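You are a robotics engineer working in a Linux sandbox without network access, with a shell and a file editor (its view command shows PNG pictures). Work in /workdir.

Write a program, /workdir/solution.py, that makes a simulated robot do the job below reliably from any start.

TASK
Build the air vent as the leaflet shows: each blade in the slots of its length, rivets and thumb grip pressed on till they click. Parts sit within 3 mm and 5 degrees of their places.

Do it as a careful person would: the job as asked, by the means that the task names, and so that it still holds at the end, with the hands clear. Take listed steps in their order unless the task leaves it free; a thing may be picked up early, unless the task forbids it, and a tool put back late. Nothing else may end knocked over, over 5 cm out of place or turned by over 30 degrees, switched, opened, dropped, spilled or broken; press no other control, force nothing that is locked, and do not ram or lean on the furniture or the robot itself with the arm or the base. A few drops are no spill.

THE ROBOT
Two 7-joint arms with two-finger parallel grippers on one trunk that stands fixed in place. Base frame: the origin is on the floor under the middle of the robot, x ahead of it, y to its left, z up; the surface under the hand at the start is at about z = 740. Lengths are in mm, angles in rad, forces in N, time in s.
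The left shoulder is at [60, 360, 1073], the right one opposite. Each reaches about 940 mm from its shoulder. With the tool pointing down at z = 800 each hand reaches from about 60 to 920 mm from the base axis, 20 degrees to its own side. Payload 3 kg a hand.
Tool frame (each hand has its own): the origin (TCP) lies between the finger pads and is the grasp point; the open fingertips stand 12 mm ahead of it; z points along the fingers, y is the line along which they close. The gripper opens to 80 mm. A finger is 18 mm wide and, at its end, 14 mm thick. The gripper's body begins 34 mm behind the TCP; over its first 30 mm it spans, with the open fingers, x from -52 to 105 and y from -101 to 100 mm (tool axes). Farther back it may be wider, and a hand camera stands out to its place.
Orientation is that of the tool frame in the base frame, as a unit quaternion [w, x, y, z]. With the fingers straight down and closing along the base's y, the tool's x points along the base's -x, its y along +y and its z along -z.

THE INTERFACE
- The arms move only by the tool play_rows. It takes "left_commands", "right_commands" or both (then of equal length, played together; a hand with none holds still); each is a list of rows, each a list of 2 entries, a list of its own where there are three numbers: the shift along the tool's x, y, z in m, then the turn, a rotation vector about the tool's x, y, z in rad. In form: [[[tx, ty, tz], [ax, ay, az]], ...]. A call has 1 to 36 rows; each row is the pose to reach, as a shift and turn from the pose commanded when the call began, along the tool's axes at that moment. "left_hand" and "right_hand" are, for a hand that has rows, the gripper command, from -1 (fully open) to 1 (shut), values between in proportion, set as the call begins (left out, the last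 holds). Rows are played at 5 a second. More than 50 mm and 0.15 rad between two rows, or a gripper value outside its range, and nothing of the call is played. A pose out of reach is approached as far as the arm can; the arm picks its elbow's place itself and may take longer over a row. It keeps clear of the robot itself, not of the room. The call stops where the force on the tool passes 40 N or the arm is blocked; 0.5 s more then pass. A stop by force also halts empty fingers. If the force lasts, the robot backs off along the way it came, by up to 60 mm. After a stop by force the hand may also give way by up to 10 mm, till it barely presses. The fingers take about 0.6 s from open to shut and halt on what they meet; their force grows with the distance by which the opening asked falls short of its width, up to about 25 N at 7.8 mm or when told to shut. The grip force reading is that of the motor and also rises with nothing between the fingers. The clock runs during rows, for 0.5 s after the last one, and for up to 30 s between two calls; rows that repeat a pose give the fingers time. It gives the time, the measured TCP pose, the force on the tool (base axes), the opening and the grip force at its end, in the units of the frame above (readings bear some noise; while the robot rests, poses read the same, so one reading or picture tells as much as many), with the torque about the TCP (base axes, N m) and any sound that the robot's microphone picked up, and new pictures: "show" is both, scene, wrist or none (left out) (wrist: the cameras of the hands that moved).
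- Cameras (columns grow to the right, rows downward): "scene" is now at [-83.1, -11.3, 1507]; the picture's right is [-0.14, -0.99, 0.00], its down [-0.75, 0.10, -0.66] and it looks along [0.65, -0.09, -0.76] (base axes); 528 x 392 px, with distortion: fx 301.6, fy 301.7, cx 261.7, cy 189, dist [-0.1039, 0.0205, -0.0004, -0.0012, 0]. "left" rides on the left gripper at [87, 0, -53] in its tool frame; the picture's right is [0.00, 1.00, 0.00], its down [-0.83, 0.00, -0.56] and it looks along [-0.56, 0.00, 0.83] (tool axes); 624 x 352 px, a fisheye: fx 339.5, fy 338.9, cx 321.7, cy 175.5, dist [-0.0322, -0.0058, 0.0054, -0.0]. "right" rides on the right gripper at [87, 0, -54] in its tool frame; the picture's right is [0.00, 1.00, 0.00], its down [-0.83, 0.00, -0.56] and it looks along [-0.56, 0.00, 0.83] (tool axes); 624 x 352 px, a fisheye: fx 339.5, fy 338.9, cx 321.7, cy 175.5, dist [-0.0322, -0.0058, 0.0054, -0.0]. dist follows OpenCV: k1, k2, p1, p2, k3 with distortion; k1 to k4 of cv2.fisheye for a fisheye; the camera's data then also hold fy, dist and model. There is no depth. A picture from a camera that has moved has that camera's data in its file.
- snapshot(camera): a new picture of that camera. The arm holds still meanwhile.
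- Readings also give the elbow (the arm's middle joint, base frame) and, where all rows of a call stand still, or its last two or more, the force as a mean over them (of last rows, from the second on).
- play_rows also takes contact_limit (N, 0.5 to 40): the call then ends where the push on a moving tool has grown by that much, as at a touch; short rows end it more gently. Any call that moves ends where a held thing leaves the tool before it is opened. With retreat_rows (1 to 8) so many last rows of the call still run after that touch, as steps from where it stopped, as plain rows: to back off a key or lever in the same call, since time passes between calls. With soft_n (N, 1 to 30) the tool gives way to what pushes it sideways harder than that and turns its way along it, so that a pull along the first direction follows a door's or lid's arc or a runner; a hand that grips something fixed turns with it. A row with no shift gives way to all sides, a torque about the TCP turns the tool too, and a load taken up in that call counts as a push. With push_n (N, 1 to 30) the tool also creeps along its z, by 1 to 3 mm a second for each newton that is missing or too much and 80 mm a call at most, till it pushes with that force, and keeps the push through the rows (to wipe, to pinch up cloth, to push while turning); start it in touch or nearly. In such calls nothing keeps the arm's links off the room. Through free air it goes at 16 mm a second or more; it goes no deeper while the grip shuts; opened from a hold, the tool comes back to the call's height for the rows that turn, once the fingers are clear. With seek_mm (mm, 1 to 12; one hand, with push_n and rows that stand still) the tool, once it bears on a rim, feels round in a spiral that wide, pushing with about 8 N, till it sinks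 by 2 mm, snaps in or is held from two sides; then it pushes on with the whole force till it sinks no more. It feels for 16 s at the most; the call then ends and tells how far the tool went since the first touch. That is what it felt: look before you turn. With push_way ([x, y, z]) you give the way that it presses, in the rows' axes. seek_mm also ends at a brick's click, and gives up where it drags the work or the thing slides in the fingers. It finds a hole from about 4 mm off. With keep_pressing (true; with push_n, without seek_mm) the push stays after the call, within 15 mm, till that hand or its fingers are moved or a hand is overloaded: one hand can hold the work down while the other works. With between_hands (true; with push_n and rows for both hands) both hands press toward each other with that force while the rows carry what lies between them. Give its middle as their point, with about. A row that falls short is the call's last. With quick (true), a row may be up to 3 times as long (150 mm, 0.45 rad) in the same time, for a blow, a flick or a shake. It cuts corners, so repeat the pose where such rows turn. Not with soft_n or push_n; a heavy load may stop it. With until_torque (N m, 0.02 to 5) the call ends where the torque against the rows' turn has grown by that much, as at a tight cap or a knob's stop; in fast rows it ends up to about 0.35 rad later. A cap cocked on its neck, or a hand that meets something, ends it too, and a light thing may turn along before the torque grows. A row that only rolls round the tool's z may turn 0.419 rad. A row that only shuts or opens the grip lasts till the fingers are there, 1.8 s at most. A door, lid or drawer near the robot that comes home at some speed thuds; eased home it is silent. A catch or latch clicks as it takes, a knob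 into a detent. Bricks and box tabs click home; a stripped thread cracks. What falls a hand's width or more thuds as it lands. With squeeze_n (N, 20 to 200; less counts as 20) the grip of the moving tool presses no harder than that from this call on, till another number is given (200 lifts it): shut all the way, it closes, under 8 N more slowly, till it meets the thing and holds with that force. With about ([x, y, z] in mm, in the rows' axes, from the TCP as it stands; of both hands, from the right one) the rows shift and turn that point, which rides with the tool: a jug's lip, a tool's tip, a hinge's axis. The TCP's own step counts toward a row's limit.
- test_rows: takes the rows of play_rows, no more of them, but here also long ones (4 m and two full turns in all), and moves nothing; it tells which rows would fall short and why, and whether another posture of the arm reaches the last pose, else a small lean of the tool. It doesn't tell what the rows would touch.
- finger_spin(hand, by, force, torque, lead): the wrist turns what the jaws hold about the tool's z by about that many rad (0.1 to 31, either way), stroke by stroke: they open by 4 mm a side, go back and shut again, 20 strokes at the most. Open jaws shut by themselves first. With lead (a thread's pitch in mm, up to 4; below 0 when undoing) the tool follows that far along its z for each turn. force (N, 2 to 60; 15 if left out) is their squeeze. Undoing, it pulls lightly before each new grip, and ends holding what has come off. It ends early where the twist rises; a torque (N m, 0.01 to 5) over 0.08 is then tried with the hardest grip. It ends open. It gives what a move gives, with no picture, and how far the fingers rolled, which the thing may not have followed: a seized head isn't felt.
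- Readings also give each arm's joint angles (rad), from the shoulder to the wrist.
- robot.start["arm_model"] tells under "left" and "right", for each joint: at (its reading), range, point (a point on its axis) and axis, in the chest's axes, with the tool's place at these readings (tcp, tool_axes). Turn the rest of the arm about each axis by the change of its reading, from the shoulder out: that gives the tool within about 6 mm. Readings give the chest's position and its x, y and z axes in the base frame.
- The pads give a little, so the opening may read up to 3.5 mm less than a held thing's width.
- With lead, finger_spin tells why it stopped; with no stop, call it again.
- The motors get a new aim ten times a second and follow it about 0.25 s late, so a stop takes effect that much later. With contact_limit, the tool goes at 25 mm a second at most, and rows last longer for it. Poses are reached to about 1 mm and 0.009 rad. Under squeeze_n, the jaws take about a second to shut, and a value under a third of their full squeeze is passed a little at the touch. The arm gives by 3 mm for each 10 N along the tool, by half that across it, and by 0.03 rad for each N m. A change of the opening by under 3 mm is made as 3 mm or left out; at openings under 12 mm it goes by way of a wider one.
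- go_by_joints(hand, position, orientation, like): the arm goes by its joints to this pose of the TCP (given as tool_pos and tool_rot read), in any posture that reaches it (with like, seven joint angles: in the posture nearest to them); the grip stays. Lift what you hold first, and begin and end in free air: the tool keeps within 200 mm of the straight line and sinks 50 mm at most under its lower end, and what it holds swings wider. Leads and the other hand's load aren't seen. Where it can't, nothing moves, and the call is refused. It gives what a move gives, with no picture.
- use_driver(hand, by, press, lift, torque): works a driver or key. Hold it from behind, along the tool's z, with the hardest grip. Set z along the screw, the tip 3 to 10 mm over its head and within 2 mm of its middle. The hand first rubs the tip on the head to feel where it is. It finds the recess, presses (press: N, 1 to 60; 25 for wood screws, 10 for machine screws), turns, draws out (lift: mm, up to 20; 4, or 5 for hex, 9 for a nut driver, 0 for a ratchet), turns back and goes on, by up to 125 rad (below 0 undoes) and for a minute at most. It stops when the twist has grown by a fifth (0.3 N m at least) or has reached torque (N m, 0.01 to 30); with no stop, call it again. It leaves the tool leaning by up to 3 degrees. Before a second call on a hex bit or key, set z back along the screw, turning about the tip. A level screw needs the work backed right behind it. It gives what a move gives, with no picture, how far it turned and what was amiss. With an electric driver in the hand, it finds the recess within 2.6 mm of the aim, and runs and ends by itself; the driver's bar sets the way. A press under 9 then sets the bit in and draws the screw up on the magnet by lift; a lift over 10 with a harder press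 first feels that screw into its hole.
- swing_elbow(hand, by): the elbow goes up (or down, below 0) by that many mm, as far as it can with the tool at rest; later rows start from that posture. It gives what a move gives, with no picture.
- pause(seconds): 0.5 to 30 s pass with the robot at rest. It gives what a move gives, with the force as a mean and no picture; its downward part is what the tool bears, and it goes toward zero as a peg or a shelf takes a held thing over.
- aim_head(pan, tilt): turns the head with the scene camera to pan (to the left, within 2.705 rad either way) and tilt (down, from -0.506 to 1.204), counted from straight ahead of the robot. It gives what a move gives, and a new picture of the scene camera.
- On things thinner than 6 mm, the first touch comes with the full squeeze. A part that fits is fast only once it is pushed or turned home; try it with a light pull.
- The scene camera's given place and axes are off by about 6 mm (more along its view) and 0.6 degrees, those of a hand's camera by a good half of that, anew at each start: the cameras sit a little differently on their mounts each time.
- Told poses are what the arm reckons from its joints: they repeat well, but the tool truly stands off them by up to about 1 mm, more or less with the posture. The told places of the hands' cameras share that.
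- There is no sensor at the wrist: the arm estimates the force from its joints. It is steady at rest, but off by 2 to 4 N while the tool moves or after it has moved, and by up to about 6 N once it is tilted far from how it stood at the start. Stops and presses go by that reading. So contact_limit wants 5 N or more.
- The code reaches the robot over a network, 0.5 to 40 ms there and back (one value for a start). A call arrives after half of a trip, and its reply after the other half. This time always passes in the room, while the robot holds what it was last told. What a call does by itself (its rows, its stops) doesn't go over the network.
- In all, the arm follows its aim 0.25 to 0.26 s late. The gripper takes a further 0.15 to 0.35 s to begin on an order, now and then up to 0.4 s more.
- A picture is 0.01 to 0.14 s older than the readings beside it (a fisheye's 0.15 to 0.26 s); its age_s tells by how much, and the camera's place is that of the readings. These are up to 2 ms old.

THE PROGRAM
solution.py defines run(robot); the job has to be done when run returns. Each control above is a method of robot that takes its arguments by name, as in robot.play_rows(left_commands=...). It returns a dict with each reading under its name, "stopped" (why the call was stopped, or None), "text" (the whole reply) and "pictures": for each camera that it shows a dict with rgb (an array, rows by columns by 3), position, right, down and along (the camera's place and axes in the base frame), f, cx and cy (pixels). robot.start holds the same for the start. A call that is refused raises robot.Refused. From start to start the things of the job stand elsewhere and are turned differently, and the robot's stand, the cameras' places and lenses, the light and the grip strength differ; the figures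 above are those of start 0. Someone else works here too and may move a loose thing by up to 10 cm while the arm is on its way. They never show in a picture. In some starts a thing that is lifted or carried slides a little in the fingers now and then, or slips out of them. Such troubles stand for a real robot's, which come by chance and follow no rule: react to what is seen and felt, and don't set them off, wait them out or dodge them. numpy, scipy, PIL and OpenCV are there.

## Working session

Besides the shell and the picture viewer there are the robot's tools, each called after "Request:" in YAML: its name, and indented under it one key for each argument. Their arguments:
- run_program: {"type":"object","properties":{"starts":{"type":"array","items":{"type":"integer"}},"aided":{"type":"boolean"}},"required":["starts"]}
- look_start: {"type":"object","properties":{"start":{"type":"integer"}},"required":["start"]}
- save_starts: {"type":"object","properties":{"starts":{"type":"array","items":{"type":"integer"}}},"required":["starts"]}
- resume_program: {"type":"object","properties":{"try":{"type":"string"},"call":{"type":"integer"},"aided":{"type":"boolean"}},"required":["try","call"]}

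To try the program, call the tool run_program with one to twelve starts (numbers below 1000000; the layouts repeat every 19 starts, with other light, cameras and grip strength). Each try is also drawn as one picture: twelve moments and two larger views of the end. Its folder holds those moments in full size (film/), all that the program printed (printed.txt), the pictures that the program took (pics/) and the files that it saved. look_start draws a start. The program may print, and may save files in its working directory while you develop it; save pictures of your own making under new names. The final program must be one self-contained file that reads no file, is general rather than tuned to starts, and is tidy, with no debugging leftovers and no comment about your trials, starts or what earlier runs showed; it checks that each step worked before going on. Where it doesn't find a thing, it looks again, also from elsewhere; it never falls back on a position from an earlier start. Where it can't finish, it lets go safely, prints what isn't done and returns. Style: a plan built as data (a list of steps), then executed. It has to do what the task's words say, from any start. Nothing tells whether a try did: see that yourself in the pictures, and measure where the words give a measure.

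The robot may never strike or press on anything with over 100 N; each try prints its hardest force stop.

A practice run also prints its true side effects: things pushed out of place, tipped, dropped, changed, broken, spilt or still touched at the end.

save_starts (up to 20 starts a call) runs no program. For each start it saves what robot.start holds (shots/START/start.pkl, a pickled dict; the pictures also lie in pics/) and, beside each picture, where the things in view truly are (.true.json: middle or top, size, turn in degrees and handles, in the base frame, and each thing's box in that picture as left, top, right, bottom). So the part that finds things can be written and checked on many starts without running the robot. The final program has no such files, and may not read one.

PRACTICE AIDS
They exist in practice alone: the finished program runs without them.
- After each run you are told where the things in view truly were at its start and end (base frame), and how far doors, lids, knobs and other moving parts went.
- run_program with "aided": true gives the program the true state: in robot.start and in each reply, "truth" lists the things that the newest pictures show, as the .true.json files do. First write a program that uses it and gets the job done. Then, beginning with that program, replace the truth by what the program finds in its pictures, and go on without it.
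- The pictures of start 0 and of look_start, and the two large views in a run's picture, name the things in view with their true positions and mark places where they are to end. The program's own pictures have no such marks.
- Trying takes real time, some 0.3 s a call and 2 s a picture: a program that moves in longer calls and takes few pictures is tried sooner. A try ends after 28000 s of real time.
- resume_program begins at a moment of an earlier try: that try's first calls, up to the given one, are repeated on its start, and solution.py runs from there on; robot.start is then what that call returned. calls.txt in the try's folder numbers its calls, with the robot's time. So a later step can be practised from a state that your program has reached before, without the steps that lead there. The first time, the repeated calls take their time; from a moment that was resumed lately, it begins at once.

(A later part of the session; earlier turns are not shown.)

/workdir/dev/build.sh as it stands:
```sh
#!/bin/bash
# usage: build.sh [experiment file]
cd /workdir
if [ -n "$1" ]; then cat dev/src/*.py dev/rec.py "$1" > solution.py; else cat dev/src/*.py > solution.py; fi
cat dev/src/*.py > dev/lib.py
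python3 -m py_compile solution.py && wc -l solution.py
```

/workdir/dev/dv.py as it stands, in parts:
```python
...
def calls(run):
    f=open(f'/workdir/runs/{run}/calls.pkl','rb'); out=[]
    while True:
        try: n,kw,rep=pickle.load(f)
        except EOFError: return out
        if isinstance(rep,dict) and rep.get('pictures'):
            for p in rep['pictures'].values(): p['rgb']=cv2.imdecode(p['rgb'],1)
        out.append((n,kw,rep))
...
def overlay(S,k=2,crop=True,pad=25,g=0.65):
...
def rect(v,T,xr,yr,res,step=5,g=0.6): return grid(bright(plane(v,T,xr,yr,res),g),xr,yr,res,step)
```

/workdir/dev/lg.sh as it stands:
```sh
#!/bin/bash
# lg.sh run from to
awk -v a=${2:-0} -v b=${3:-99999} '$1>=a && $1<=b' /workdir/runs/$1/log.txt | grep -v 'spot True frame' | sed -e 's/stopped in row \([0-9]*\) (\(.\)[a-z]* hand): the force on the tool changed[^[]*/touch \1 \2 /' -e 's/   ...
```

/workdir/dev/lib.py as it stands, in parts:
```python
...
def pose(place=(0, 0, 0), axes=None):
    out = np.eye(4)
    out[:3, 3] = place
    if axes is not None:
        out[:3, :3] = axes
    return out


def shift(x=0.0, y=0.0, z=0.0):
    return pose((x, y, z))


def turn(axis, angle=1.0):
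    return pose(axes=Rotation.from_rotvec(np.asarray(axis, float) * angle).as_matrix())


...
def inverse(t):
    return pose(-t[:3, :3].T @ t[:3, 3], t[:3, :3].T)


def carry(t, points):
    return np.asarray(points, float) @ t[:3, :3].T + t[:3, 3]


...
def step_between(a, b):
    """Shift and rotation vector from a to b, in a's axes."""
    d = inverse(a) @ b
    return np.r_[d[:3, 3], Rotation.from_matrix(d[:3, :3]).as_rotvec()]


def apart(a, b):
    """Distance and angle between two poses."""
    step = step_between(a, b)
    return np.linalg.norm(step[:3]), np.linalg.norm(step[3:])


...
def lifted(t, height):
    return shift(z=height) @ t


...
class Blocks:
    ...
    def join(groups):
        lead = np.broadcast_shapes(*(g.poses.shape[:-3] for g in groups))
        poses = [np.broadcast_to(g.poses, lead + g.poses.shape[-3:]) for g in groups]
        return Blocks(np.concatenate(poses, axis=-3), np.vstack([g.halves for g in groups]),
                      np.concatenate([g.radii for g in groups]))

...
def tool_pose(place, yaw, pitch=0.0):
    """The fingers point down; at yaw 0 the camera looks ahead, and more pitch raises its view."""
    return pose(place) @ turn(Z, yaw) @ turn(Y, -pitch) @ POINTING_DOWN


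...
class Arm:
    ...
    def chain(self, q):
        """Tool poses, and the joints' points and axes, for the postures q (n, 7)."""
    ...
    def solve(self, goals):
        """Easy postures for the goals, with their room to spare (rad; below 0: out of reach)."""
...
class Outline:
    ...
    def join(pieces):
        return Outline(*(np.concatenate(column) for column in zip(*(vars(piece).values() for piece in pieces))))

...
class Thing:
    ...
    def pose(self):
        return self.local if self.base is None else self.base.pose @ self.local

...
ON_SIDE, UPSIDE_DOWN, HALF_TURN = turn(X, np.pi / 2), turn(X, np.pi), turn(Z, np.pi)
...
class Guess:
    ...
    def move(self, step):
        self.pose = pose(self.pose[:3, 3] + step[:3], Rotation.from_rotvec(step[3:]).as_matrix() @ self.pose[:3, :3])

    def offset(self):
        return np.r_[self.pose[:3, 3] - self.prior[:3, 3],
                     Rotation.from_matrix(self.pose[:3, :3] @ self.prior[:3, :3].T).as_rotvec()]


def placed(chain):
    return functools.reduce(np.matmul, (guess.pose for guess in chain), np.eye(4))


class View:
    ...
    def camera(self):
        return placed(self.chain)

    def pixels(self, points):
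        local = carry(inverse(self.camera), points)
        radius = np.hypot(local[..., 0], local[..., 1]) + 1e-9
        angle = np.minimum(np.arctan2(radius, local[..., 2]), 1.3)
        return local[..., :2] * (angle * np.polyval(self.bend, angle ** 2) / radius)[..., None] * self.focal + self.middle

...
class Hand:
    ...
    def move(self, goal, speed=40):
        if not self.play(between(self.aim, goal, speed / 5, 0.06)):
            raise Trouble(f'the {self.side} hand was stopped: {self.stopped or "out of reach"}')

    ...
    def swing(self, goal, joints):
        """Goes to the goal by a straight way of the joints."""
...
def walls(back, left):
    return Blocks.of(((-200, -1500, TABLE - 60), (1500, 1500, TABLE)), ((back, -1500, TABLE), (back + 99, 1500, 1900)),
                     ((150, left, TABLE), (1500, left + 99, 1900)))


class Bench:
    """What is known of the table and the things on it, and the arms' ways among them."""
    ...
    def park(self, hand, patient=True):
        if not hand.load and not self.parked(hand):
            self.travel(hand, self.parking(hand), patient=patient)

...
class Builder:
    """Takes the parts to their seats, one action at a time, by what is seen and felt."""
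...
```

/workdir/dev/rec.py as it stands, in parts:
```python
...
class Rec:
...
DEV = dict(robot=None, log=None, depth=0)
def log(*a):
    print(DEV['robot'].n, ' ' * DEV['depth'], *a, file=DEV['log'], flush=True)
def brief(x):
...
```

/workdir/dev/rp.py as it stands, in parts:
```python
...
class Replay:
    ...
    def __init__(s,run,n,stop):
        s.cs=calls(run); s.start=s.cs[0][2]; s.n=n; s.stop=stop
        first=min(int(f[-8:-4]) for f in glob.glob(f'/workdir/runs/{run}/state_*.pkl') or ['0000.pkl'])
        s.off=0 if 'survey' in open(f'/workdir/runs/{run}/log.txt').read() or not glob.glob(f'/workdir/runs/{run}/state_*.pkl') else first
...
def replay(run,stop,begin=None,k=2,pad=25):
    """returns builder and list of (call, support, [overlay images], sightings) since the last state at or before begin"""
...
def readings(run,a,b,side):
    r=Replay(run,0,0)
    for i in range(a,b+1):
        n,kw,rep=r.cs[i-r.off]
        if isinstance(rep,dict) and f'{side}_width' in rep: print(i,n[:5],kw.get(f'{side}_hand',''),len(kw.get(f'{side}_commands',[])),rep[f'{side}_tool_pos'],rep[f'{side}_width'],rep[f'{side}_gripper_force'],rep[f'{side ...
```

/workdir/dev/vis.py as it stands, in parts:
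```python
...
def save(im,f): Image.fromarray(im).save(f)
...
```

View /workdir/pics/a0.png

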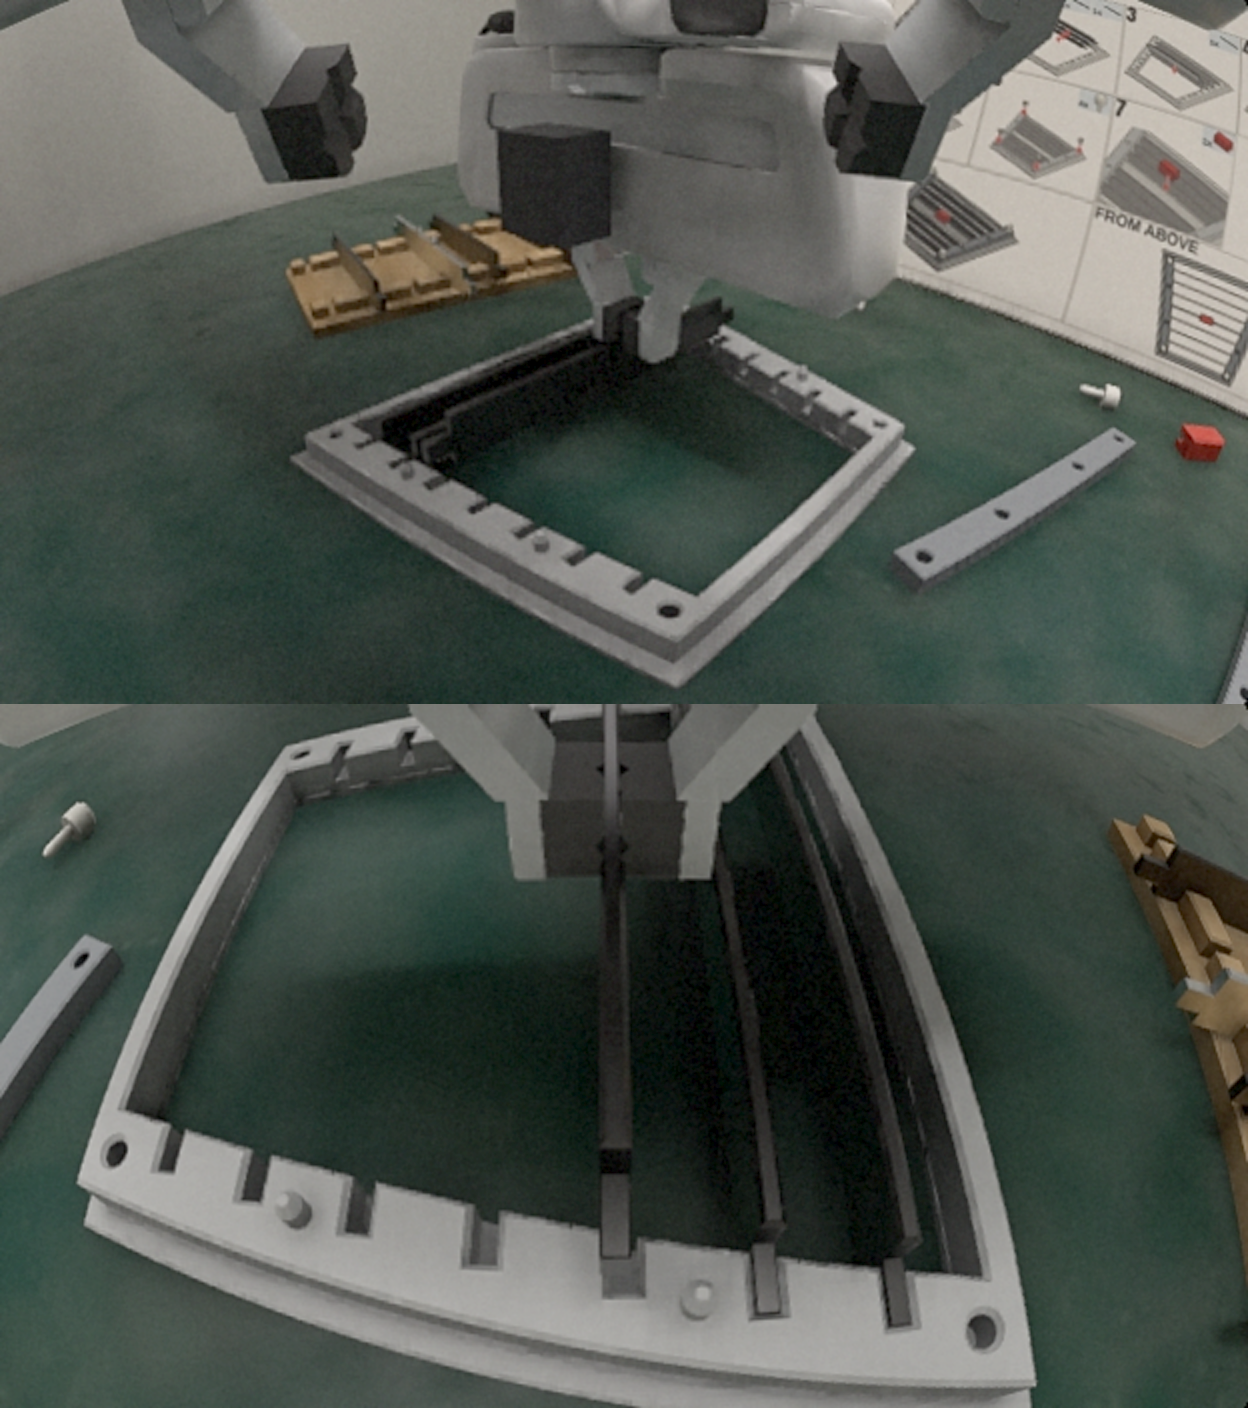

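View /workdir/pics/a1.png

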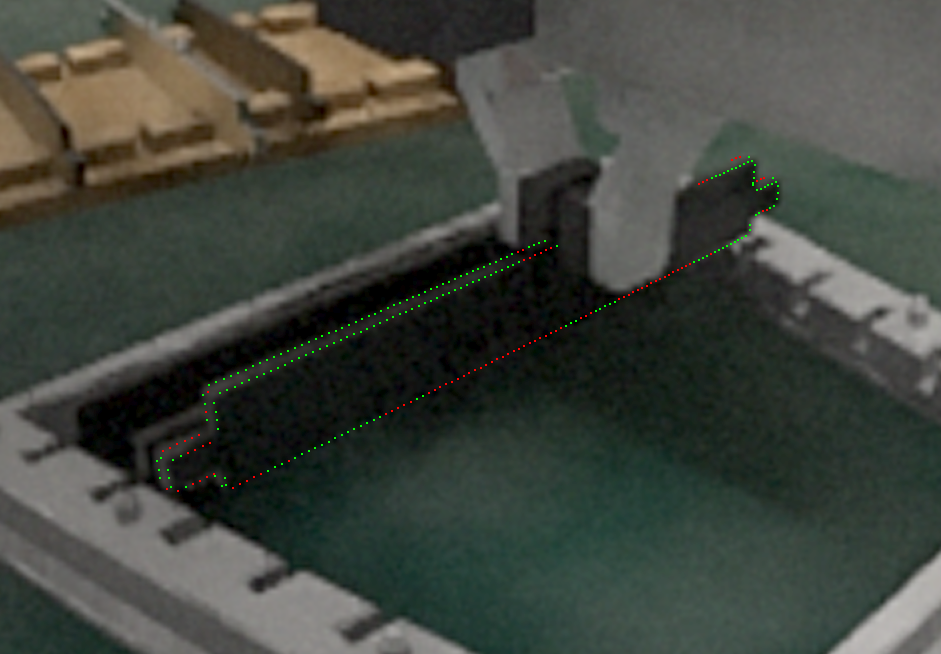

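```bash
cd /workdir && cat > dev/c13.py <<'E'
from rp import *
ims=[]
for stop in (232,252,273,316):
    b,got=replay('012_start1',stop,k=3,pad=15)
    n,v,_,S=got[-1]; F=got[-2][3]
    h=b.bench.hands[0]
    fr=F[0].chain[0].pose
    v=S[0].view
    blade=placed(S[0].chain)
    print(n,'blade in frame',step_between(fr@shift(0,20,-2),blade)*[1,1,1,1e3,1e3,1e3],'frame',fr[:3,3])
    k=8
    im=overlay([S[0],F[0]],k,crop=False)[::-1,::-1]
    c=v.pixels(carry(fr,np.array([-80,20,0.])))
    x0,y0=int(c[0]-25)*k,max(int(c[1]-30),0)*k
    ims.append(im[y0:y0+75*k,x0:x0+50*k][::-1,::-1])
    print(h.pose[:3,3])
save(np.hstack(ims),'pics/a0.png')
readings('012_start1',213,236,'left')
E
python3 dev/c13.py
```

```text
229 blade in frame [   0.55   -0.76   18.36    1.17   12.24 3138.81] frame [495.5   15.87 753.5 ]
[513.   36.2 784. ]
250 blade in frame [   0.75    0.55   17.55    7.91   -2.58 3140.53] frame [495.15  15.62 753.49]
[512.5  35.7 783.9]
271 blade in frame [   0.76    0.49   17.83   -1.39   -8.08 3141.44] frame [495.4   15.65 753.37]
[512.9  36.2 784.1]
314 blade in frame [  -0.21    0.6    17.42    8.46    0.75 3135.54] frame [495.21  15.68 753.83]
[513.8  36.5 785.1]Traceback (most recent call last):
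  File "/workdir/dev/c13.py", line 17, in <module>
    save(np.hstack(ims),'pics/a0.png')
         ~~~~~~~~~^^^^^
    return _nx.concatenate(arrs, 1, dtype=dtype, casting=casting)
           ~~~~~~~~~~~~~~~^^^^^^^^^^^^^^^^^^^^^^^^^^^^^^^^^^^^^^^
ValueError: all the input array dimensions except for the concatenation axis must match exactly, but along dimension 0, the array at index 0 has size 272 and the array at index 1 has size 264
```

```bash
cd /workdir && cat >> dev/rp.py <<'E'
def fits(run,stop,begin=None):
    """builder and list of (sightings, free) of each fit"""
    out=[]; plain=lib.fit
    def f(S,free,*a): plain(S,free,*a); out.append((S,free))
    lib.fit=f
    try: b,_=replay(run,stop,begin,k=1)
    finally: lib.fit=plain
    return b,out
def zoom(S,P,half=(25,25),k=8,g=0.65):
    v=S[0].view; im=overlay(S,k,crop=False,g=g)[::-1,::-1]; c=v.pixels(np.asarray(P,float))
    im=cv2.copyMakeBorder(im,*[100*k]*4,cv2.BORDER_CONSTANT); x,y=(int(c[i]+100-half[i])*k for i in (0,1))
    return im[y:y+2*half[1]*k,x:x+2*half[0]*k][::-1,::-1]
E
cat > dev/c13.py <<'E'
from rp import *
ims=[]
for stop in (232,252,273,316):
    b,F=fits('012_start1',stop)
    S,free=F[-1]
    fr=free[0].pose
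    own=[s for s in S if s.view is S[0].view]; wat=[s for s in S if s.view is not S[0].view]
    blade=placed(own[-1].chain)
    print(stop,'blade in frame',step_between(fr@shift(0,20,-2)@HALF_TURN,blade)*[1,1,1,1e3,1e3,1e3],'frame',fr[:3,3], 'watcher', free[-1].offset()*[1,1,1,1e3,1e3,1e3], 'cam',carry(inverse(fr),own[0].view.camera[:3,3]))
    ims.append(np.vstack([zoom(own,carry(fr,[-78,20,5.]),(25,40)),zoom(wat,carry(fr,[-80,20,5.]),(25,20)),zoom(wat,carry(fr,[80,20,8.]),(25,20))]))
save(np.hstack(ims),'pics/a0.png')
readings('012_start1',213,236,'left')
E
python3 dev/c13.py
```

```text
232 blade in frame [-0.39  0.96 18.21  6.81  0.4  -1.57] frame [495.62  16.05 753.67] watcher [ 0.94  0.55  0.06  0.51  1.29 -1.34] cam [108.14  18.3   92.85]
252 blade in frame [-0.48 -0.12 17.15 -2.59 -3.67  0.73] frame [495.37  16.03 753.91] watcher [ 0.77  0.55  0.47  0.74  0.82 -0.78] cam [108.5   18.85  91.32]
273 blade in frame [-0.47 -0.01 17.46 -6.63  1.98  1.65] frame [495.64  16.1  753.76] watcher [ 0.96  0.65  0.38  0.47  0.56 -0.54] cam [108.21  18.55  92.05]
316 blade in frame [ 0.49 -0.21 17.09 -0.41 -3.68 -3.26] frame [495.41  16.05 754.18] watcher [ 0.71  0.67  0.37  0.81  1.05 -0.94] cam [108.34  18.52  91.24]
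213 play_  9 [471.6, 284.2, 817.6] 2.3 45.0 [-2.1, -2.5, 0.5] 309.5
214 go_by  0 [471.8, 283.8, 817.6] 2.3 45.2 [-2.4, -3.5, -0.1] 312.6
215 go_by  0 [512.4, 35.8, 812.9] 2.3 45.2 [-2.3, -0.8, 0.7] 314.5
216 go_by  0 [512.2, 35.7, 813.3] 2.3 45.0 [-1.4, -2.7, 0.7] 317.8
217 pause  0 [512.3, 35.8, 813.2] 2.3 45.1 [-1.4, -2.7, 0.6] 319.1
219 pause  0 [512.3, 35.8, 813.2] 2.3 45.2 [-1.4, -2.7, 0.7] 320.4
221 play_  1 [513.2, 35.9, 813.3] 2.3 44.8 [-1.8, -1.9, 0.8] 322.1
222 play_  15 [513.0, 36.2, 784.1] 2.3 44.6 [-1.2, -1.1, 0.4] 325.7
223 play_  1 [513.0, 36.1, 784.2] 2.3 44.6 [-1.2, -2.6, 0.8] 326.4
224 play_  1 [513.0, 36.2, 784.1] 2.3 44.6 [-1.2, -2.7, 0.7] 327.1
225 play_  1 [513.4, 35.3, 785.3] 2.3 45.2 [-0.8, -3.1, 1.0] 327.8
226 pause  0 [513.2, 34.9, 785.2] 2.3 45.6 [-1.3, -2.1, 2.0] 329.1
228 pause  0 [513.2, 34.9, 785.2] 2.3 44.6 [-1.3, -2.0, 2.0] 330.5
230 play_  1 [512.9, 36.0, 784.0] 2.3 45.3 [-2.6, -1.8, -0.2] 332.3
231 play_  1 [512.9, 35.9, 784.1] 2.3 45.0 [-2.6, -2.0, -0.2] 333.1
232 play_  1 [513.0, 36.2, 784.0] 2.3 44.8 [-1.0, -1.7, 0.5] 333.9
233 play_  1 [512.7, 35.7, 783.2] 2.3 44.8 [-2.3, -3.5, 0.7] 334.6
234 play_  33 [513.0, 35.4, 773.8] 2.3 45.3 [-2.6, -1.0, 1.7] 339.2
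235 pause  0 [513.0, 35.4, 773.8] 2.3 45.0 [-2.5, -1.1, 1.6] 340.2
236 pause  0 [513.1, 35.4, 774.2] 2.3 45.1 [-1.3, -1.9, 3.1] 341.2
```

View /workdir/pics/a0.png

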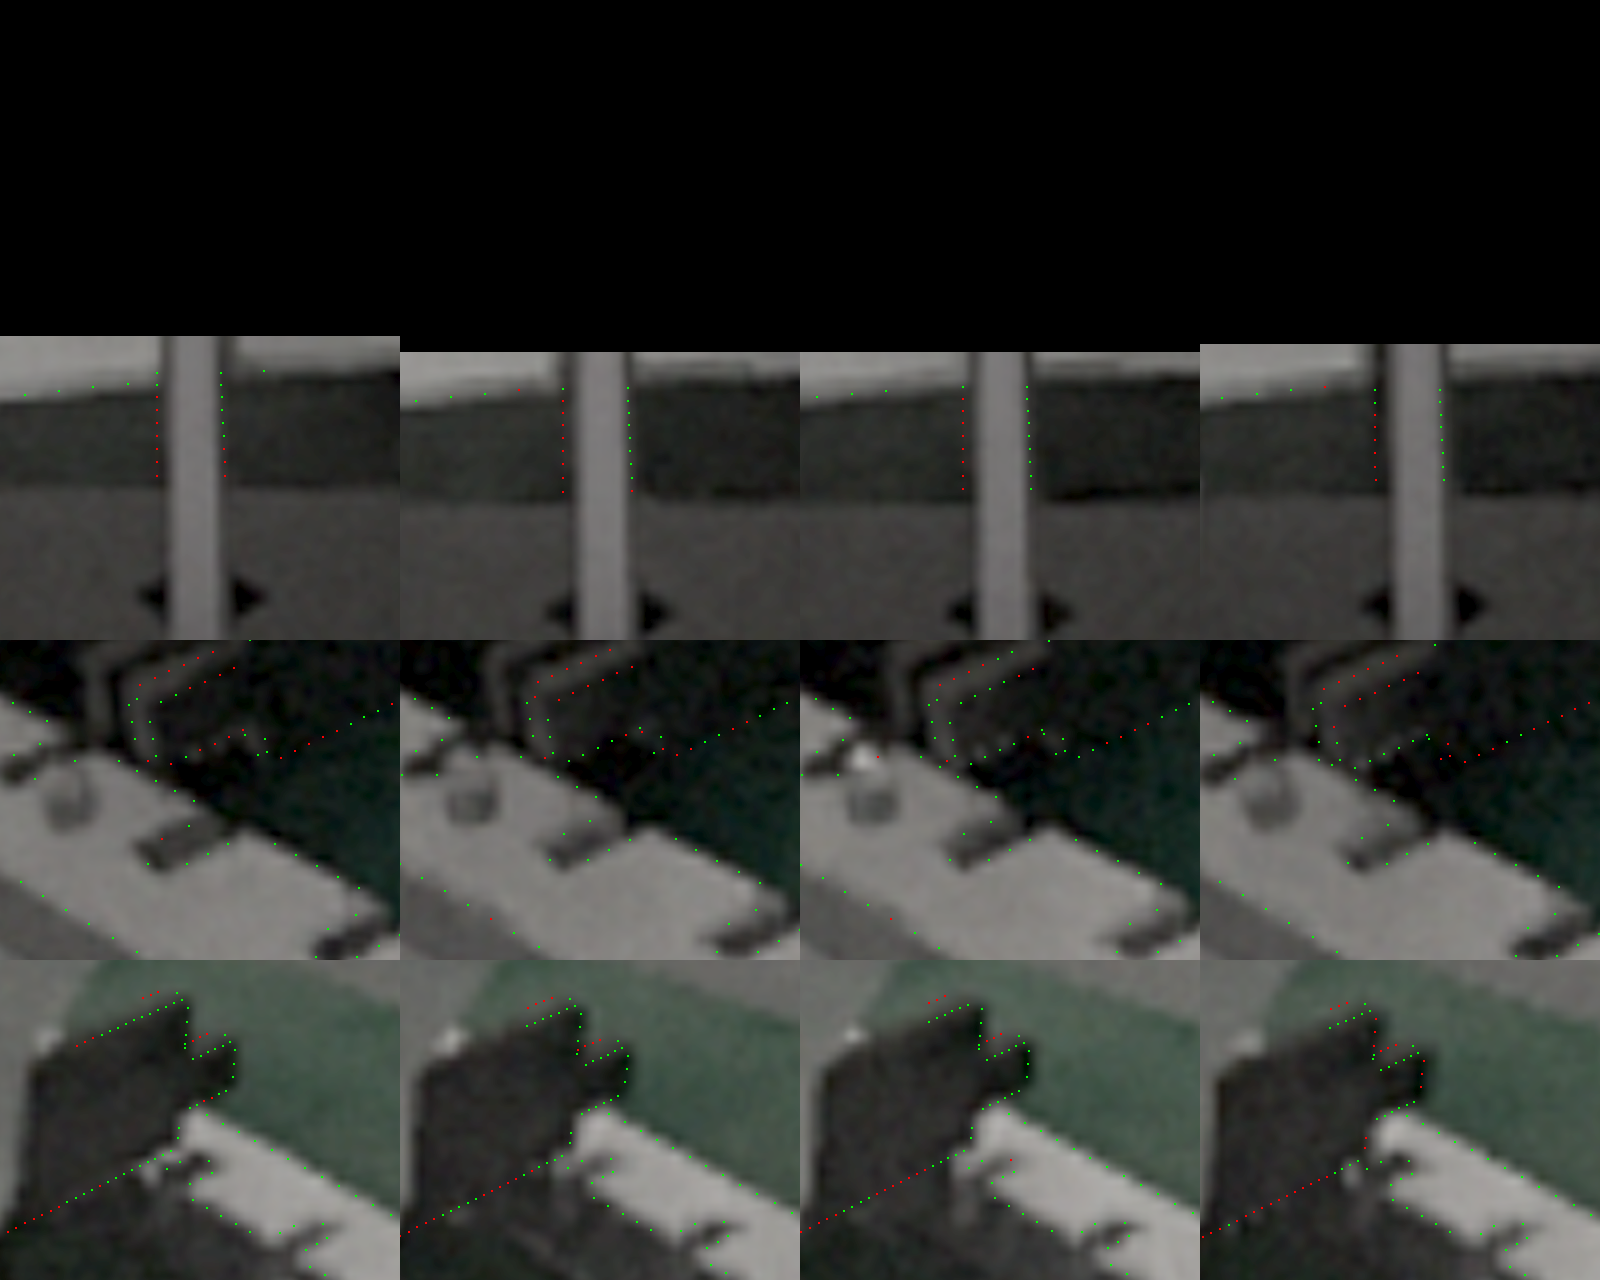

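```bash
cd /workdir && cat > dev/c14.py <<'E'
from rp import *
plain=Builder.lower
def lower(self,hand,goal,f):
    part=hand.load; L=part.kind.size
    def tabs(p):
        d=inverse(goal@part.local)@p@part.local
        P=np.array([[L,0,-5.5],[-L,0,-5.5]]); e=carry(d,P)-P
        return f'x {e[0,0]:5.2f} y {e[0,1]:5.2f} {e[1,1]:5.2f} z {e[0,2]:5.1f} {e[1,2]:5.1f}'
    a=tabs(hand.pose); aim=tabs(hand.aim); n=hand.robot.n
    try: plain(self,hand,goal,f); r='ok  '
    except Trouble: r='FAIL'; raise
    finally: print(n,r,f.name[:9],'| aim',aim[:22],'| start',a[:22],'| end',tabs(hand.pose),'| slip x %.1f'%(part.local-inverse(hand.grasp.tool))[0,3])
Builder.lower=lower
import io,contextlib
for run in ('012_start1','012_start4'):
    s=io.StringIO()
    ns=sorted(int(f[-8:-4]) for f in glob.glob(f'/workdir/runs/{run}/state_*.pkl'))
    with contextlib.redirect_stdout(s): replay(run,420,ns[0],k=1)
    print('\n'.join(l for l in s.getvalue().split('\n') if '|' in l or 'DIV' in l))
E
python3 dev/c14.py
```

```text
79 ok   black 185 | aim x -0.11 y -0.20 -0.10  | start x -0.62 y  0.03 -0.26  | end x -0.17 y  0.11 -0.18 z   0.2   1.0 | slip x 0.4
126 FAIL black 177 | aim x -0.01 y -0.00 -0.00  | start x  0.11 y -0.14  0.05  | end x  0.17 y  0.07  0.25 z   6.7   7.0 | slip x -0.8
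149 FAIL black 177 | aim x  0.25 y  0.37  0.12  | start x  0.20 y  0.02 -0.33  | end x -0.10 y  0.63 -0.07 z   6.6   6.5 | slip x -0.7
172 FAIL black 177 | aim x -0.36 y  0.09  0.30  | start x -0.52 y  1.08  0.39  | end x -0.62 y  0.98  0.29 z   7.1   7.4 | slip x -0.8
195 ok   black 177 | aim x  0.06 y -0.63 -0.08  | start x  0.43 y  0.10 -0.05  | end x -0.28 y  0.18  0.02 z   0.2   1.3 | slip x -0.4
233 FAIL black 169 | aim x  0.17 y  0.55  0.24  | start x  0.14 y -0.10  0.16  | end x -0.29 y  0.20  0.46 z   6.4   7.5 | slip x -0.4
252 FAIL black 169 | aim x  0.24 y  0.41  0.33  | start x  0.03 y  0.16  0.27  | end x -0.07 y  0.15 -0.07 z   5.8   6.2 | slip x -0.4
275 FAIL black 169 | aim x  0.08 y -0.19 -0.34  | start x  0.11 y -0.45 -0.38  | end x -0.18 y -0.35 -0.62 z   7.8   7.3 | slip x -0.5
295 FAIL black 169 | aim x  0.26 y  0.19  0.38  | start x -0.08 y  0.30  0.20  | end x  0.12 y  0.60  0.50 z   5.7   7.0 | slip x -0.5
318 FAIL black 169 | aim x  0.43 y  0.30  0.02  | start x  0.42 y  0.50  1.08  | end x  0.21 y  0.01  0.25 z   6.3   6.7 | slip x -1.1
DIVERGED at 325 pause recorded go_by_joints
80 ok   black 185 | aim x -0.14 y -0.06  0.43  | start x -0.30 y  0.70  0.47  | end x  0.04 y  0.57  0.34 z   0.8   1.0 | slip x 0.9
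120 ok   black 177 | aim x  0.13 y -0.71 -0.20  | start x -0.17 y -0.63  0.43  | end x -0.03 y -0.55  0.07 z   0.5   0.4 | slip x 0.9
160 ok   black 169 | aim x -0.53 y  0.32  0.08  | start x -0.37 y -0.85 -0.53  | end x  0.23 y  0.23  0.56 z   0.8   0.5 | slip x 0.6
197 ok   silver 16 | aim x  0.26 y -0.28  0.02  | start x  0.70 y -0.85 -0.04  | end x  0.28 y -0.57 -0.07 z   0.5   0.2 | slip x -0.0
231 FAIL black 153 | aim x  0.57 y -0.24 -0.19  | start x  0.52 y -1.01 -0.22  | end x  0.83 y -0.28  0.50 z   7.4   6.2 | slip x -0.8
254 ok   black 153 | aim x -0.79 y  0.23  0.01  | start x -0.81 y  0.01  0.11  | end x -0.34 y -0.01  0.09 z   0.8   0.7 | slip x -0.8
294 ok   black 145 | aim x  0.17 y  0.14  0.39  | start x -0.00 y -0.16  0.30  | end x  0.35 y  0.09  0.55 z   0.7   0.4 | slip x -0.6
346 ok   black 137 | aim x -0.02 y -0.02  0.55  | start x  0.06 y -0.42  0.29  | end x -0.15 y  0.04  0.40 z   0.4   0.5 | slip x -0.9
405 ok   first kee | aim x  0.01 y  0.21 -0.19  | start x -0.31 y -0.54 -0.17  | end x  0.30 y  0.10  0.19 z   1.6   2.3 | slip x -0.7
```

```bash
cd /workdir && cat > dev/c13.py <<'E'
from rp import *
ims=[]
for stop in (252,):
    b,F=fits('012_start1',stop)
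    S,free=F[-1]
    fr=free[0].pose
    v=S[0].view
    a=rect(v,fr@turn(Z,np.pi/2),(-50,10),(-97,-70),0.04,2)
    print(a.shape)
    own=[s for s in S if s.view is S[0].view]
    ims=[a,zoom(own,carry(fr,[82,20,0.]),(94,35))]
W=max(i.shape[1] for i in ims)
save(np.vstack([cv2.copyMakeBorder(i,0,0,0,W-i.shape[1],0) for i in ims]),'pics/a0.png')
E
sed -i 's/(-50,10),(-97,-70)/(-10,50),(-97,-70)/' dev/c13.py
python3 dev/c13.py
```

```text
(676, 1501, 3)
```

View /workdir/pics/a0.png

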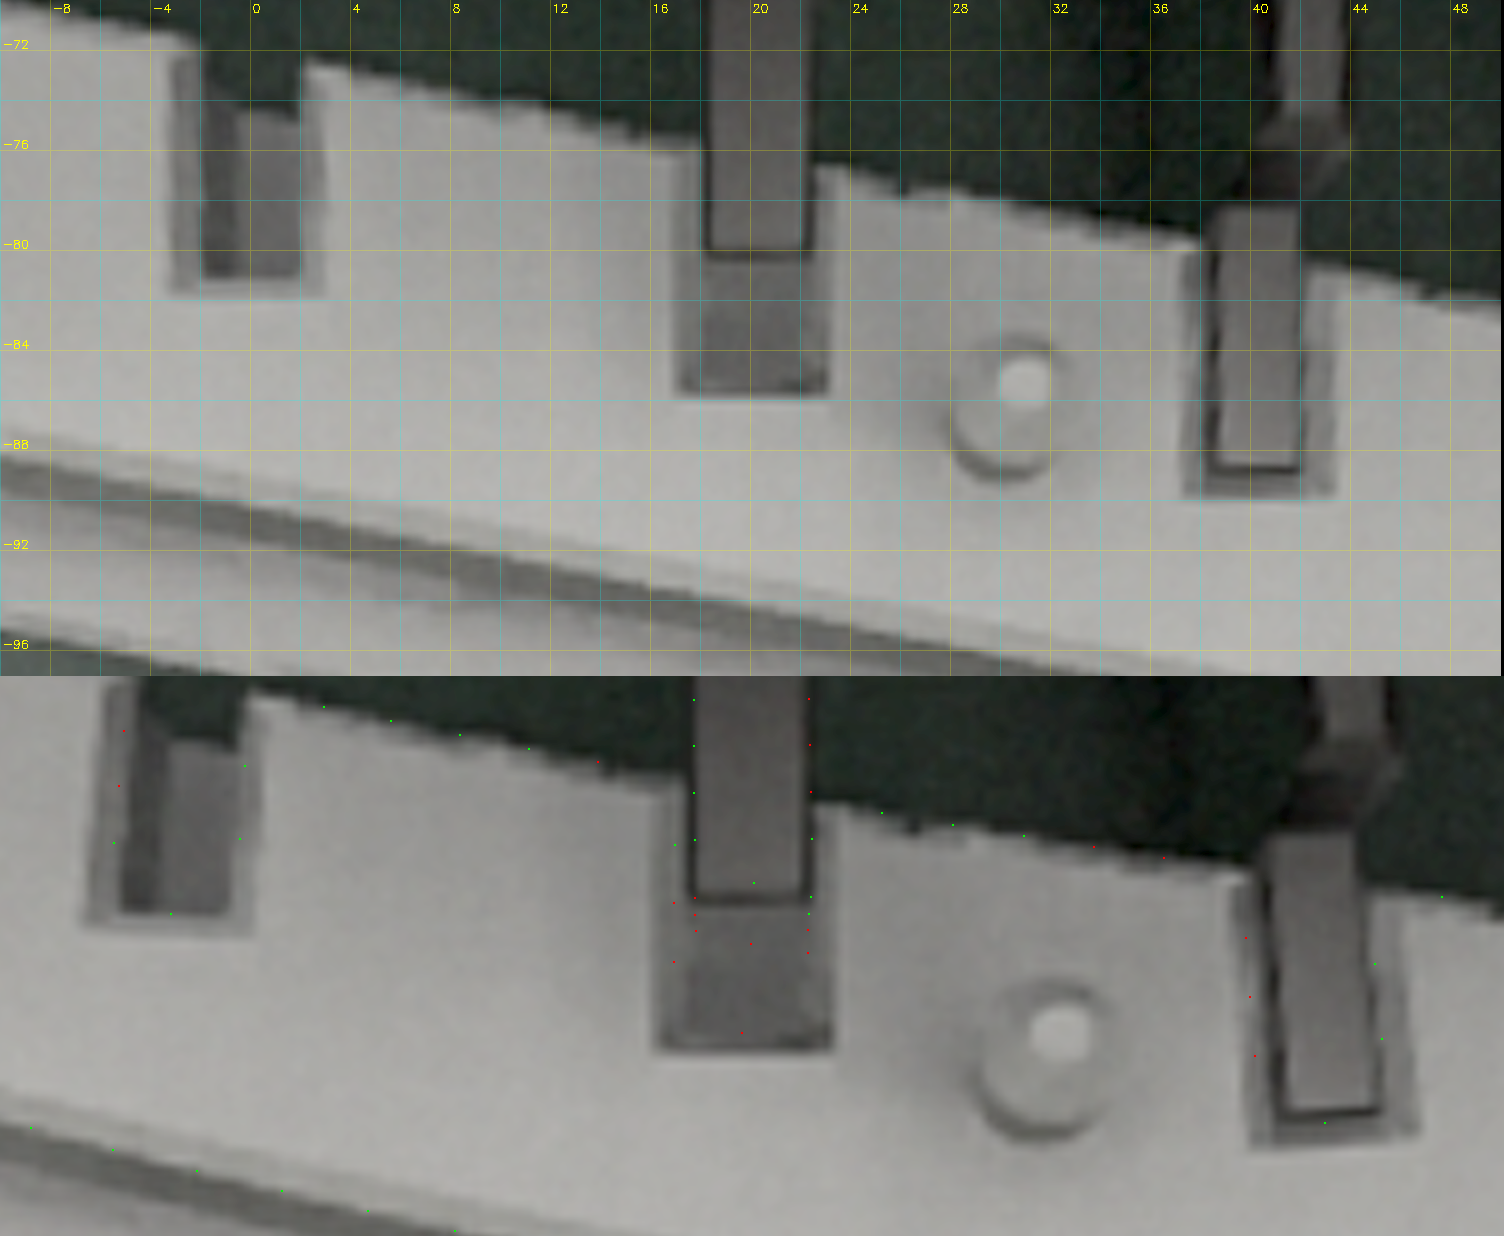

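```bash
cd /workdir && dev/lg.sh 012_start4 350 600 260; ls runs/012_start4 | head -50; cat > dev/c15.py <<'E'
from rp import *
cs=calls('012_start4')
for i,(n,kw,rep) in enumerate(cs):
    if isinstance(rep,str): print(i,kw,rep); last=i; break
rep=cs[i-1][2]
for k in rep:
    if k not in('text','pictures'): print(k,rep[k])
E
python3 dev/c15.py
```

```text
355 misfit 4.50 [-0.4 -0.3 -1.6 -5. 42.1 3.5] 0.65/404
355 tamp left 137@(606.7,153.7,750.4 142.5) black 137 (605.5,156.6,765.9 142.2)
367 misfit 1.87 [ 0.3 -0.2 -1.5 4.7 -4.6 -1.3] 0.83/398
367 locate keeper rail@(576.0,-101.5,744.5 43.4)
374 spot True keeper rail@(576.4,-102.2,744.5 43.1) 0.79/550 0.79/550 0.34/550
374 pick right cost 0.1 w16 (576.4,-102.2,757.1 -136.9) tilt 0.00 keeper rail@(576.4,-102.2,744.5 43.1)
377 spot True keeper rail@(575.7,-102.6,744.5 43.0) 0.99/207
386 insert right cost 0.1 w16 (633.4,56.7,775.8 -116.4) tilt 0.00 first keeper rail
392 gauge_seat left (568.8,106.1,753.6 142.3) slip [-0.4 -0.1 0.6 0.7 1.5 1.3] 0.74/370
401 gauge_seat left (569.0,106.2,753.9 142.3) slip [-0.7 -0.1 0.7 1.6 -5. 0.5] 0.67/298
406 lower [-0.4 0.2 -2. 1. 3.7 0.6] click False force [-1.2 -0.4 0.8] width 14.7
414 misfit 0.67 [-0.1 0.2 0.5 10.9 -1.2 -3.3] 0.83/477
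414 locate keeper rail@(341.0,-101.5,744.5 65.1)
420 spot True keeper rail@(343.6,-99.9,744.5 64.1) 0.84/542 0.84/542 0.29/488
420 pick left cost 0.1 w16 (343.6,-99.9,757.1 64.1) tilt 0.00 keeper rail@(343.6,-99.9,744.5 64.1)
424 spot True keeper rail@(344.2,-99.0,744.5 63.9) 0.97/197
433 insert left cost 0.1 w16 (504.8,155.6,775.8 41.0) tilt 0.00 second keeper rail
439 gauge_seat right (569.4,107.1,753.7 142.2) slip [-0.7 0. -0.3 1.2 -2.3 -0. ] 0.70/403
448 gauge_seat right (569.5,106.9,754.1 142.2) slip [-0.6 0. -0.3 1. 0.5 0.5] 0.80/274
450 >> play_rows touch 15 l [[0.7, -1.3, 1.6], [1.2, 0.0, -1.3]]
450 lower [-0. 0.5 -3.3 -1.2 0.5 0.6] click False force [ 0.7 -1.3 1.6] width 14.7
458 misfit 1.10 [ -0.1 0.1 0.5 -25.1 3.8 -4.1] 0.83/492
458 locate rivet@(683.5,-84.0,746.5 75.0)
466 spot True rivet@(682.9,-83.8,746.5 72.3) 0.85/188 0.85/188 0.45/183
466 pick right cost 4.2 w5.4 (668.3,-79.1,754.1 162.3) tilt 0.00 rivet@(682.9,-83.8,746.5 72.3)
469 spot True rivet@(682.6,-83.8,746.5 72.0) 0.95/97
478 hand_over right cost 0.0 w5.4 (360.0,0.0,805.0 -90.0) tilt 0.79 left cost 0.0 w13 (0.0,0.0,9.6 180.0) tilt 0.00
479 REFUSED go_by_joints it found no way there; nothing moved
479 TROUBLE in hand_over the right arm refused a move: it found no way there; nothing moved
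479 recover
481 hand_over right cost 0.0 w5.4 (360.0,0.0,805.0 -90.0) tilt 0.79 left cost 0.0 w13 (0.0,0.0,9.6 180.0) tilt 0.00
482 REFUSED go_by_joints it found no way there; nothing moved
482 TROUBLE in hand_over the right arm refused a move: it found no way there; nothing moved
482 recover
484 hand_over right cost 0.0 w5.4 (360.0,0.0,805.0 -90.0) tilt 0.79 left cost 0.0 w13 (0.0,0.0,9.6 180.0) tilt 0.00
485 REFUSED go_by_joints it found no way there; nothing moved
485 TROUBLE in hand_over the right arm refused a move: it found no way there; nothing moved
485 recover
487 hand_over right cost 0.0 w5.4 (360.0,0.0,805.0 -90.0) tilt 0.79 left cost 0.0 w13 (0.0,0.0,9.6 180.0) tilt 0.00
488 REFUSED go_by_joints it found no way there; nothing moved
488 TROUBLE in hand_over the right arm refused a move: it found no way there; nothing moved
488 recover
490 hand_over right cost 0.0 w5.4 (360.0,0.0,805.0 -90.0) tilt 0.79 left cost 0.0 w13 (0.0,0.0,9.6 180.0) tilt 0.00
491 REFUSED go_by_joints it found no way there; nothing moved
491 TROUBLE in hand_over the right arm refused a move: it found no way there; nothing moved
491 recover
493 recover
495 END real 616 cpu 70 sim 718.4
calls.pkl
calls.txt
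film
film.png
log.txt
pics
printed.txt
solution.py
state_0051.pkl
state_0063.pkl
state_0089.pkl
state_0101.pkl
state_0129.pkl
state_0141.pkl
state_0169.pkl
state_0178.pkl
state_0206.pkl
state_0215.pkl
state_0235.pkl
state_0263.pkl
state_0275.pkl
state_0315.pkl
state_0327.pkl
state_0367.pkl
state_0374.pkl
state_0386.pkl
state_0414.pkl
state_0420.pkl
state_0433.pkl
state_0458.pkl
state_0466.pkl
state_0478.pkl
state_0481.pkl
state_0484.pkl
state_0487.pkl
state_0490.pkl
479 {'hand': 'right', 'position': [360.0, 0.0, 805.0], 'orientation': [0.27059805007309606, -0.6532814824379165, 0.65328148243846, 0.27059805007310095], 'like': [0.49960009956714946, 0.34159371709885417, 0.29052773433706, 2.481326876481878, 2.0422914699877377, 0.5108602346616551, -2.787205836127475]} it found no way there; nothing moved
stopped None
time_s 702.9
left_tool_pos [430.2, 359.8, 1220.1]
left_tool_rot [0.0, -0.001, 1.0, 0.0]
left_ft_force [-0.5, -0.3, -1.0]
left_torque [-0.1, -0.1, -0.09]
left_width 80.0
left_gripper_force 0.0
left_joint angles [-0.246, -0.604, 0.182, 2.255, 0.103, 1.484, -0.103]
left_elbow [-45.0, 318.0, 1378.9]
right_tool_pos [668.2, -78.8, 798.9]
right_tool_rot [-0.001, 0.157, 0.988, 0.001]
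right_ft_force [-0.3, -0.4, -2.3]
right_torque [0.05, 0.22, -0.21]
right_width 3.5
right_gripper_force 44.1
right_joint angles [0.295, 0.75, 0.15, 1.709, -0.157, 0.695, 0.841]
right_elbow [320.0, -268.1, 1249.0]
right joints allow a turn about the tool's z of [1.745, -4.887]
chest position [-0.1, -0.1, 1073.1]
chest axes [[1.0, 0.0, 0.0], [0.0, 1.0, 0.0], [0.0, 0.0, 1.0]]
head pan, tilt [0.162, 0.939]
```

```bash
cd /workdir && cat > dev/e4.py <<'E'
def run(robot):
    DEV['log'] = open('log.txt', 'w'); DEV['robot'] = robot = Rec(robot)
    B = Bench(robot); L, R = B.hands
    B.room = walls(740, 520)
    B.park(L)
    def attempt(h, goal, tag):
        (q,), (room,) = h.arm.solve([goal])
        if room < 0: log(tag, 'unreachable'); return False
        q0 = h.joints.copy()
        try: h.swing(goal, q); log(tag, 'ok', q.round(2), h.joints.round(2), apart(h.pose, goal)); return True
        except Trouble as e: log(tag, 'NO', q0.round(2), q.round(2)); return False
    home = tool_pose((600, -79, 850), 0.3)
    M = pose((360, 0, 805), Rotation.from_quat([-0.6532814824379165, 0.65328148243846, 0.27059805007310095, 0.27059805007309606]).as_matrix())
    for dx, dz in ((0, 100), (0, 30), (0, 0), (60, 0), (100, 30)):
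        attempt(R, home, 'home')
        attempt(R, shift(dx, 0, dz) @ M, f'meet {dx} {dz}')
    attempt(R, home, 'home')
    try:
        R.move(lifted(M, 60), 150); log('rows ok', R.joints.round(2))
        R.move(M, 50); log('rows ok', R.joints.round(2))
    except Trouble as e: log(e, R.joints.round(2), brief(R.pose))
    attempt(R, lifted(M, 10), 'near'); attempt(R, M, 'near')
    attempt(R, home, 'home')
E
dev/build.sh dev/e4.py
```

```text
2068 solution.py
```

Request:
run_program:
  starts: [4]

```text
start 4: the program ran to its end; ended at 66 s after 17 calls; force stops 0; side effects: none; picture: runs/013_start4/film.png
truly, at the start (base frame, mm): vent frame middle [577.0, 116.0, 750.0], turned 142.0 degrees; black vent blade middle [584.0, 376.0, 758.0], turned -102.0 degrees; black vent blade middle [508.0, 392.0, 758.0], turned -102.0 degrees; black vent blade middle [635.0, 365.0, 758.0], turned -102.0 degrees; silver vent blade middle [559.0, 382.0, 760.0], turned -102.0 degrees; black vent blade middle [482.0, 398.0, 758.0], turned -102.0 degrees; black vent blade middle [610.0, 371.0, 758.0], turned -102.0 degrees; black vent blade middle [533.0, 387.0, 758.0], turned -102.0 degrees; keeper rail middle [577.0, -102.0, 744.0], turned -47.0 degrees; keeper rail middle [344.0, -100.0, 744.0], turned -26.0 degrees; push rivet middle [635.0, -293.0, 746.0], turned -127.0 degrees; push rivet middle [676.0, -82.0, 746.0], turned 162.0 degrees; push rivet middle [519.0, -210.0, 746.0], turned -71.0 degrees; push rivet middle [780.0, -238.0, 746.0], turned -111.0 degrees; red thumb grip middle [458.0, -73.0, 746.0], turned 143.0 degrees; blade rack middle [559.0, 382.0, 748.0], turned -102.0 degrees
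truly, at the end (base frame, mm): vent frame middle [577.0, 116.0, 750.0], turned 142.0 degrees; black vent blade middle [584.0, 376.0, 758.0], turned -102.0 degrees; black vent blade middle [508.0, 392.0, 758.0], turned -102.0 degrees; black vent blade middle [635.0, 365.0, 758.0], turned -102.0 degrees; silver vent blade middle [559.0, 382.0, 760.0], turned -102.0 degrees; black vent blade middle [482.0, 398.0, 758.0], turned -102.0 degrees; black vent blade middle [610.0, 371.0, 758.0], turned -102.0 degrees; black vent blade middle [533.0, 387.0, 758.0], turned -102.0 degrees; keeper rail middle [577.0, -102.0, 744.0], turned -47.0 degrees; keeper rail middle [439.0, -167.0, 744.0], turned -15.0 degrees; push rivet middle [635.0, -293.0, 746.0], turned -127.0 degrees; push rivet middle [676.0, -82.0, 746.0], turned 162.0 degrees; push rivet middle [519.0, -210.0, 746.0], turned -71.0 degrees; push rivet middle [780.0, -238.0, 746.0], turned -111.0 degrees; red thumb grip middle [458.0, -73.0, 746.0], turned 143.0 degrees; rivet stand middle [620.0, -220.0, 750.0], turned -90.0 degrees
```

```bash
cd /workdir && cat runs/013_start4/log.txt
```

```text
2  home ok [ 0.27  0.51  0.22  1.99 -0.17  0.66  0.29] [ 0.28  0.51  0.21  1.99 -0.17  0.66  0.29] (np.float64(0.6782329983125747), np.float64(0.0022073429775304053))
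3  meet 0 100 ok [ 0.5   0.02  0.32  2.6   1.77  0.51 -2.38] [ 0.47  0.02  0.35  2.6   1.76  0.51 -2.37] (np.float64(0.3000000000000149), np.float64(0.0022886420220452415))
4  home ok [ 0.27  0.51  0.22  1.99 -0.17  0.66  0.29] [ 0.27  0.5   0.21  1.99 -0.16  0.66  0.29] (np.float64(0.37416573867733816), np.float64(0.0022547854955758846))
5  meet 0 30 ok [ 0.5   0.25  0.31  2.52  1.97  0.5  -2.68] [ 0.48  0.25  0.32  2.52  1.97  0.5  -2.68] (np.float64(0.538516480713425), np.float64(0.005632158347028099))
6  home ok [ 0.27  0.51  0.22  1.99 -0.17  0.66  0.29] [ 0.27  0.5   0.21  2.   -0.16  0.66  0.29] (np.float64(0.6403124237433283), np.float64(0.00456805730653845))
7  meet 0 0 ok [ 0.5   0.34  0.29  2.48  2.04  0.51 -2.79] [ 0.5   0.34  0.29  2.48  2.03  0.51 -2.78] (np.float64(0.6708203932499555), np.float64(0.003668969136383159))
8  home ok [ 0.27  0.51  0.22  1.99 -0.17  0.66  0.29] [ 0.27  0.51  0.21  1.99 -0.17  0.66  0.29] (np.float64(0.7348469228349096), np.float64(0.0022547854955757974))
9  meet 60 0 ok [ 0.39  0.42  0.32  2.36  1.84  0.49 -2.67] [ 0.39  0.42  0.32  2.36  1.85  0.49 -2.67] (np.float64(0.22360679774998976), np.float64(0.006469030961498186))
10  home ok [ 0.27  0.51  0.22  1.99 -0.17  0.66  0.29] [ 0.28  0.5   0.2   2.   -0.16  0.66  0.29] (np.float64(1.1874342087037608), np.float64(0.0029123515888045096))
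11  meet 100 30 ok [ 0.32  0.39  0.35  2.31  1.64  0.49 -2.49] [ 0.3   0.39  0.36  2.31  1.64  0.48 -2.49] (np.float64(0.24494897427824658), np.float64(0.0046085825075715325))
12  home ok [ 0.27  0.51  0.22  1.99 -0.17  0.66  0.29] [ 0.28  0.5   0.21  2.   -0.16  0.66  0.29] (np.float64(0.5385164807134963), np.float64(0.0022073429775302765))
13  rows ok [-0.56  0.73  1.08  2.74 -0.4  -0.3  -0.88]
14  rows ok [-0.36  0.86  0.85  2.68 -0.39 -0.42 -0.98]
15  near ok [ 0.5   0.31  0.3   2.49  2.02  0.51 -2.75] [ 0.5   0.31  0.29  2.49  2.02  0.51 -2.75] (np.float64(0.6708203932499383), np.float64(0.003163977792803898))
16  near ok [ 0.5   0.34  0.29  2.48  2.04  0.51 -2.79] [ 0.5   0.34  0.29  2.48  2.04  0.51 -2.79] (np.float64(0.46904157598228846), np.float64(0.003163977792803898))
17  home ok [ 0.27  0.51  0.22  1.99 -0.17  0.66  0.29] [ 0.27  0.51  0.21  1.99 -0.17  0.66  0.29] (np.float64(0.6403124237432487), np.float64(0.002207342977530372))
```

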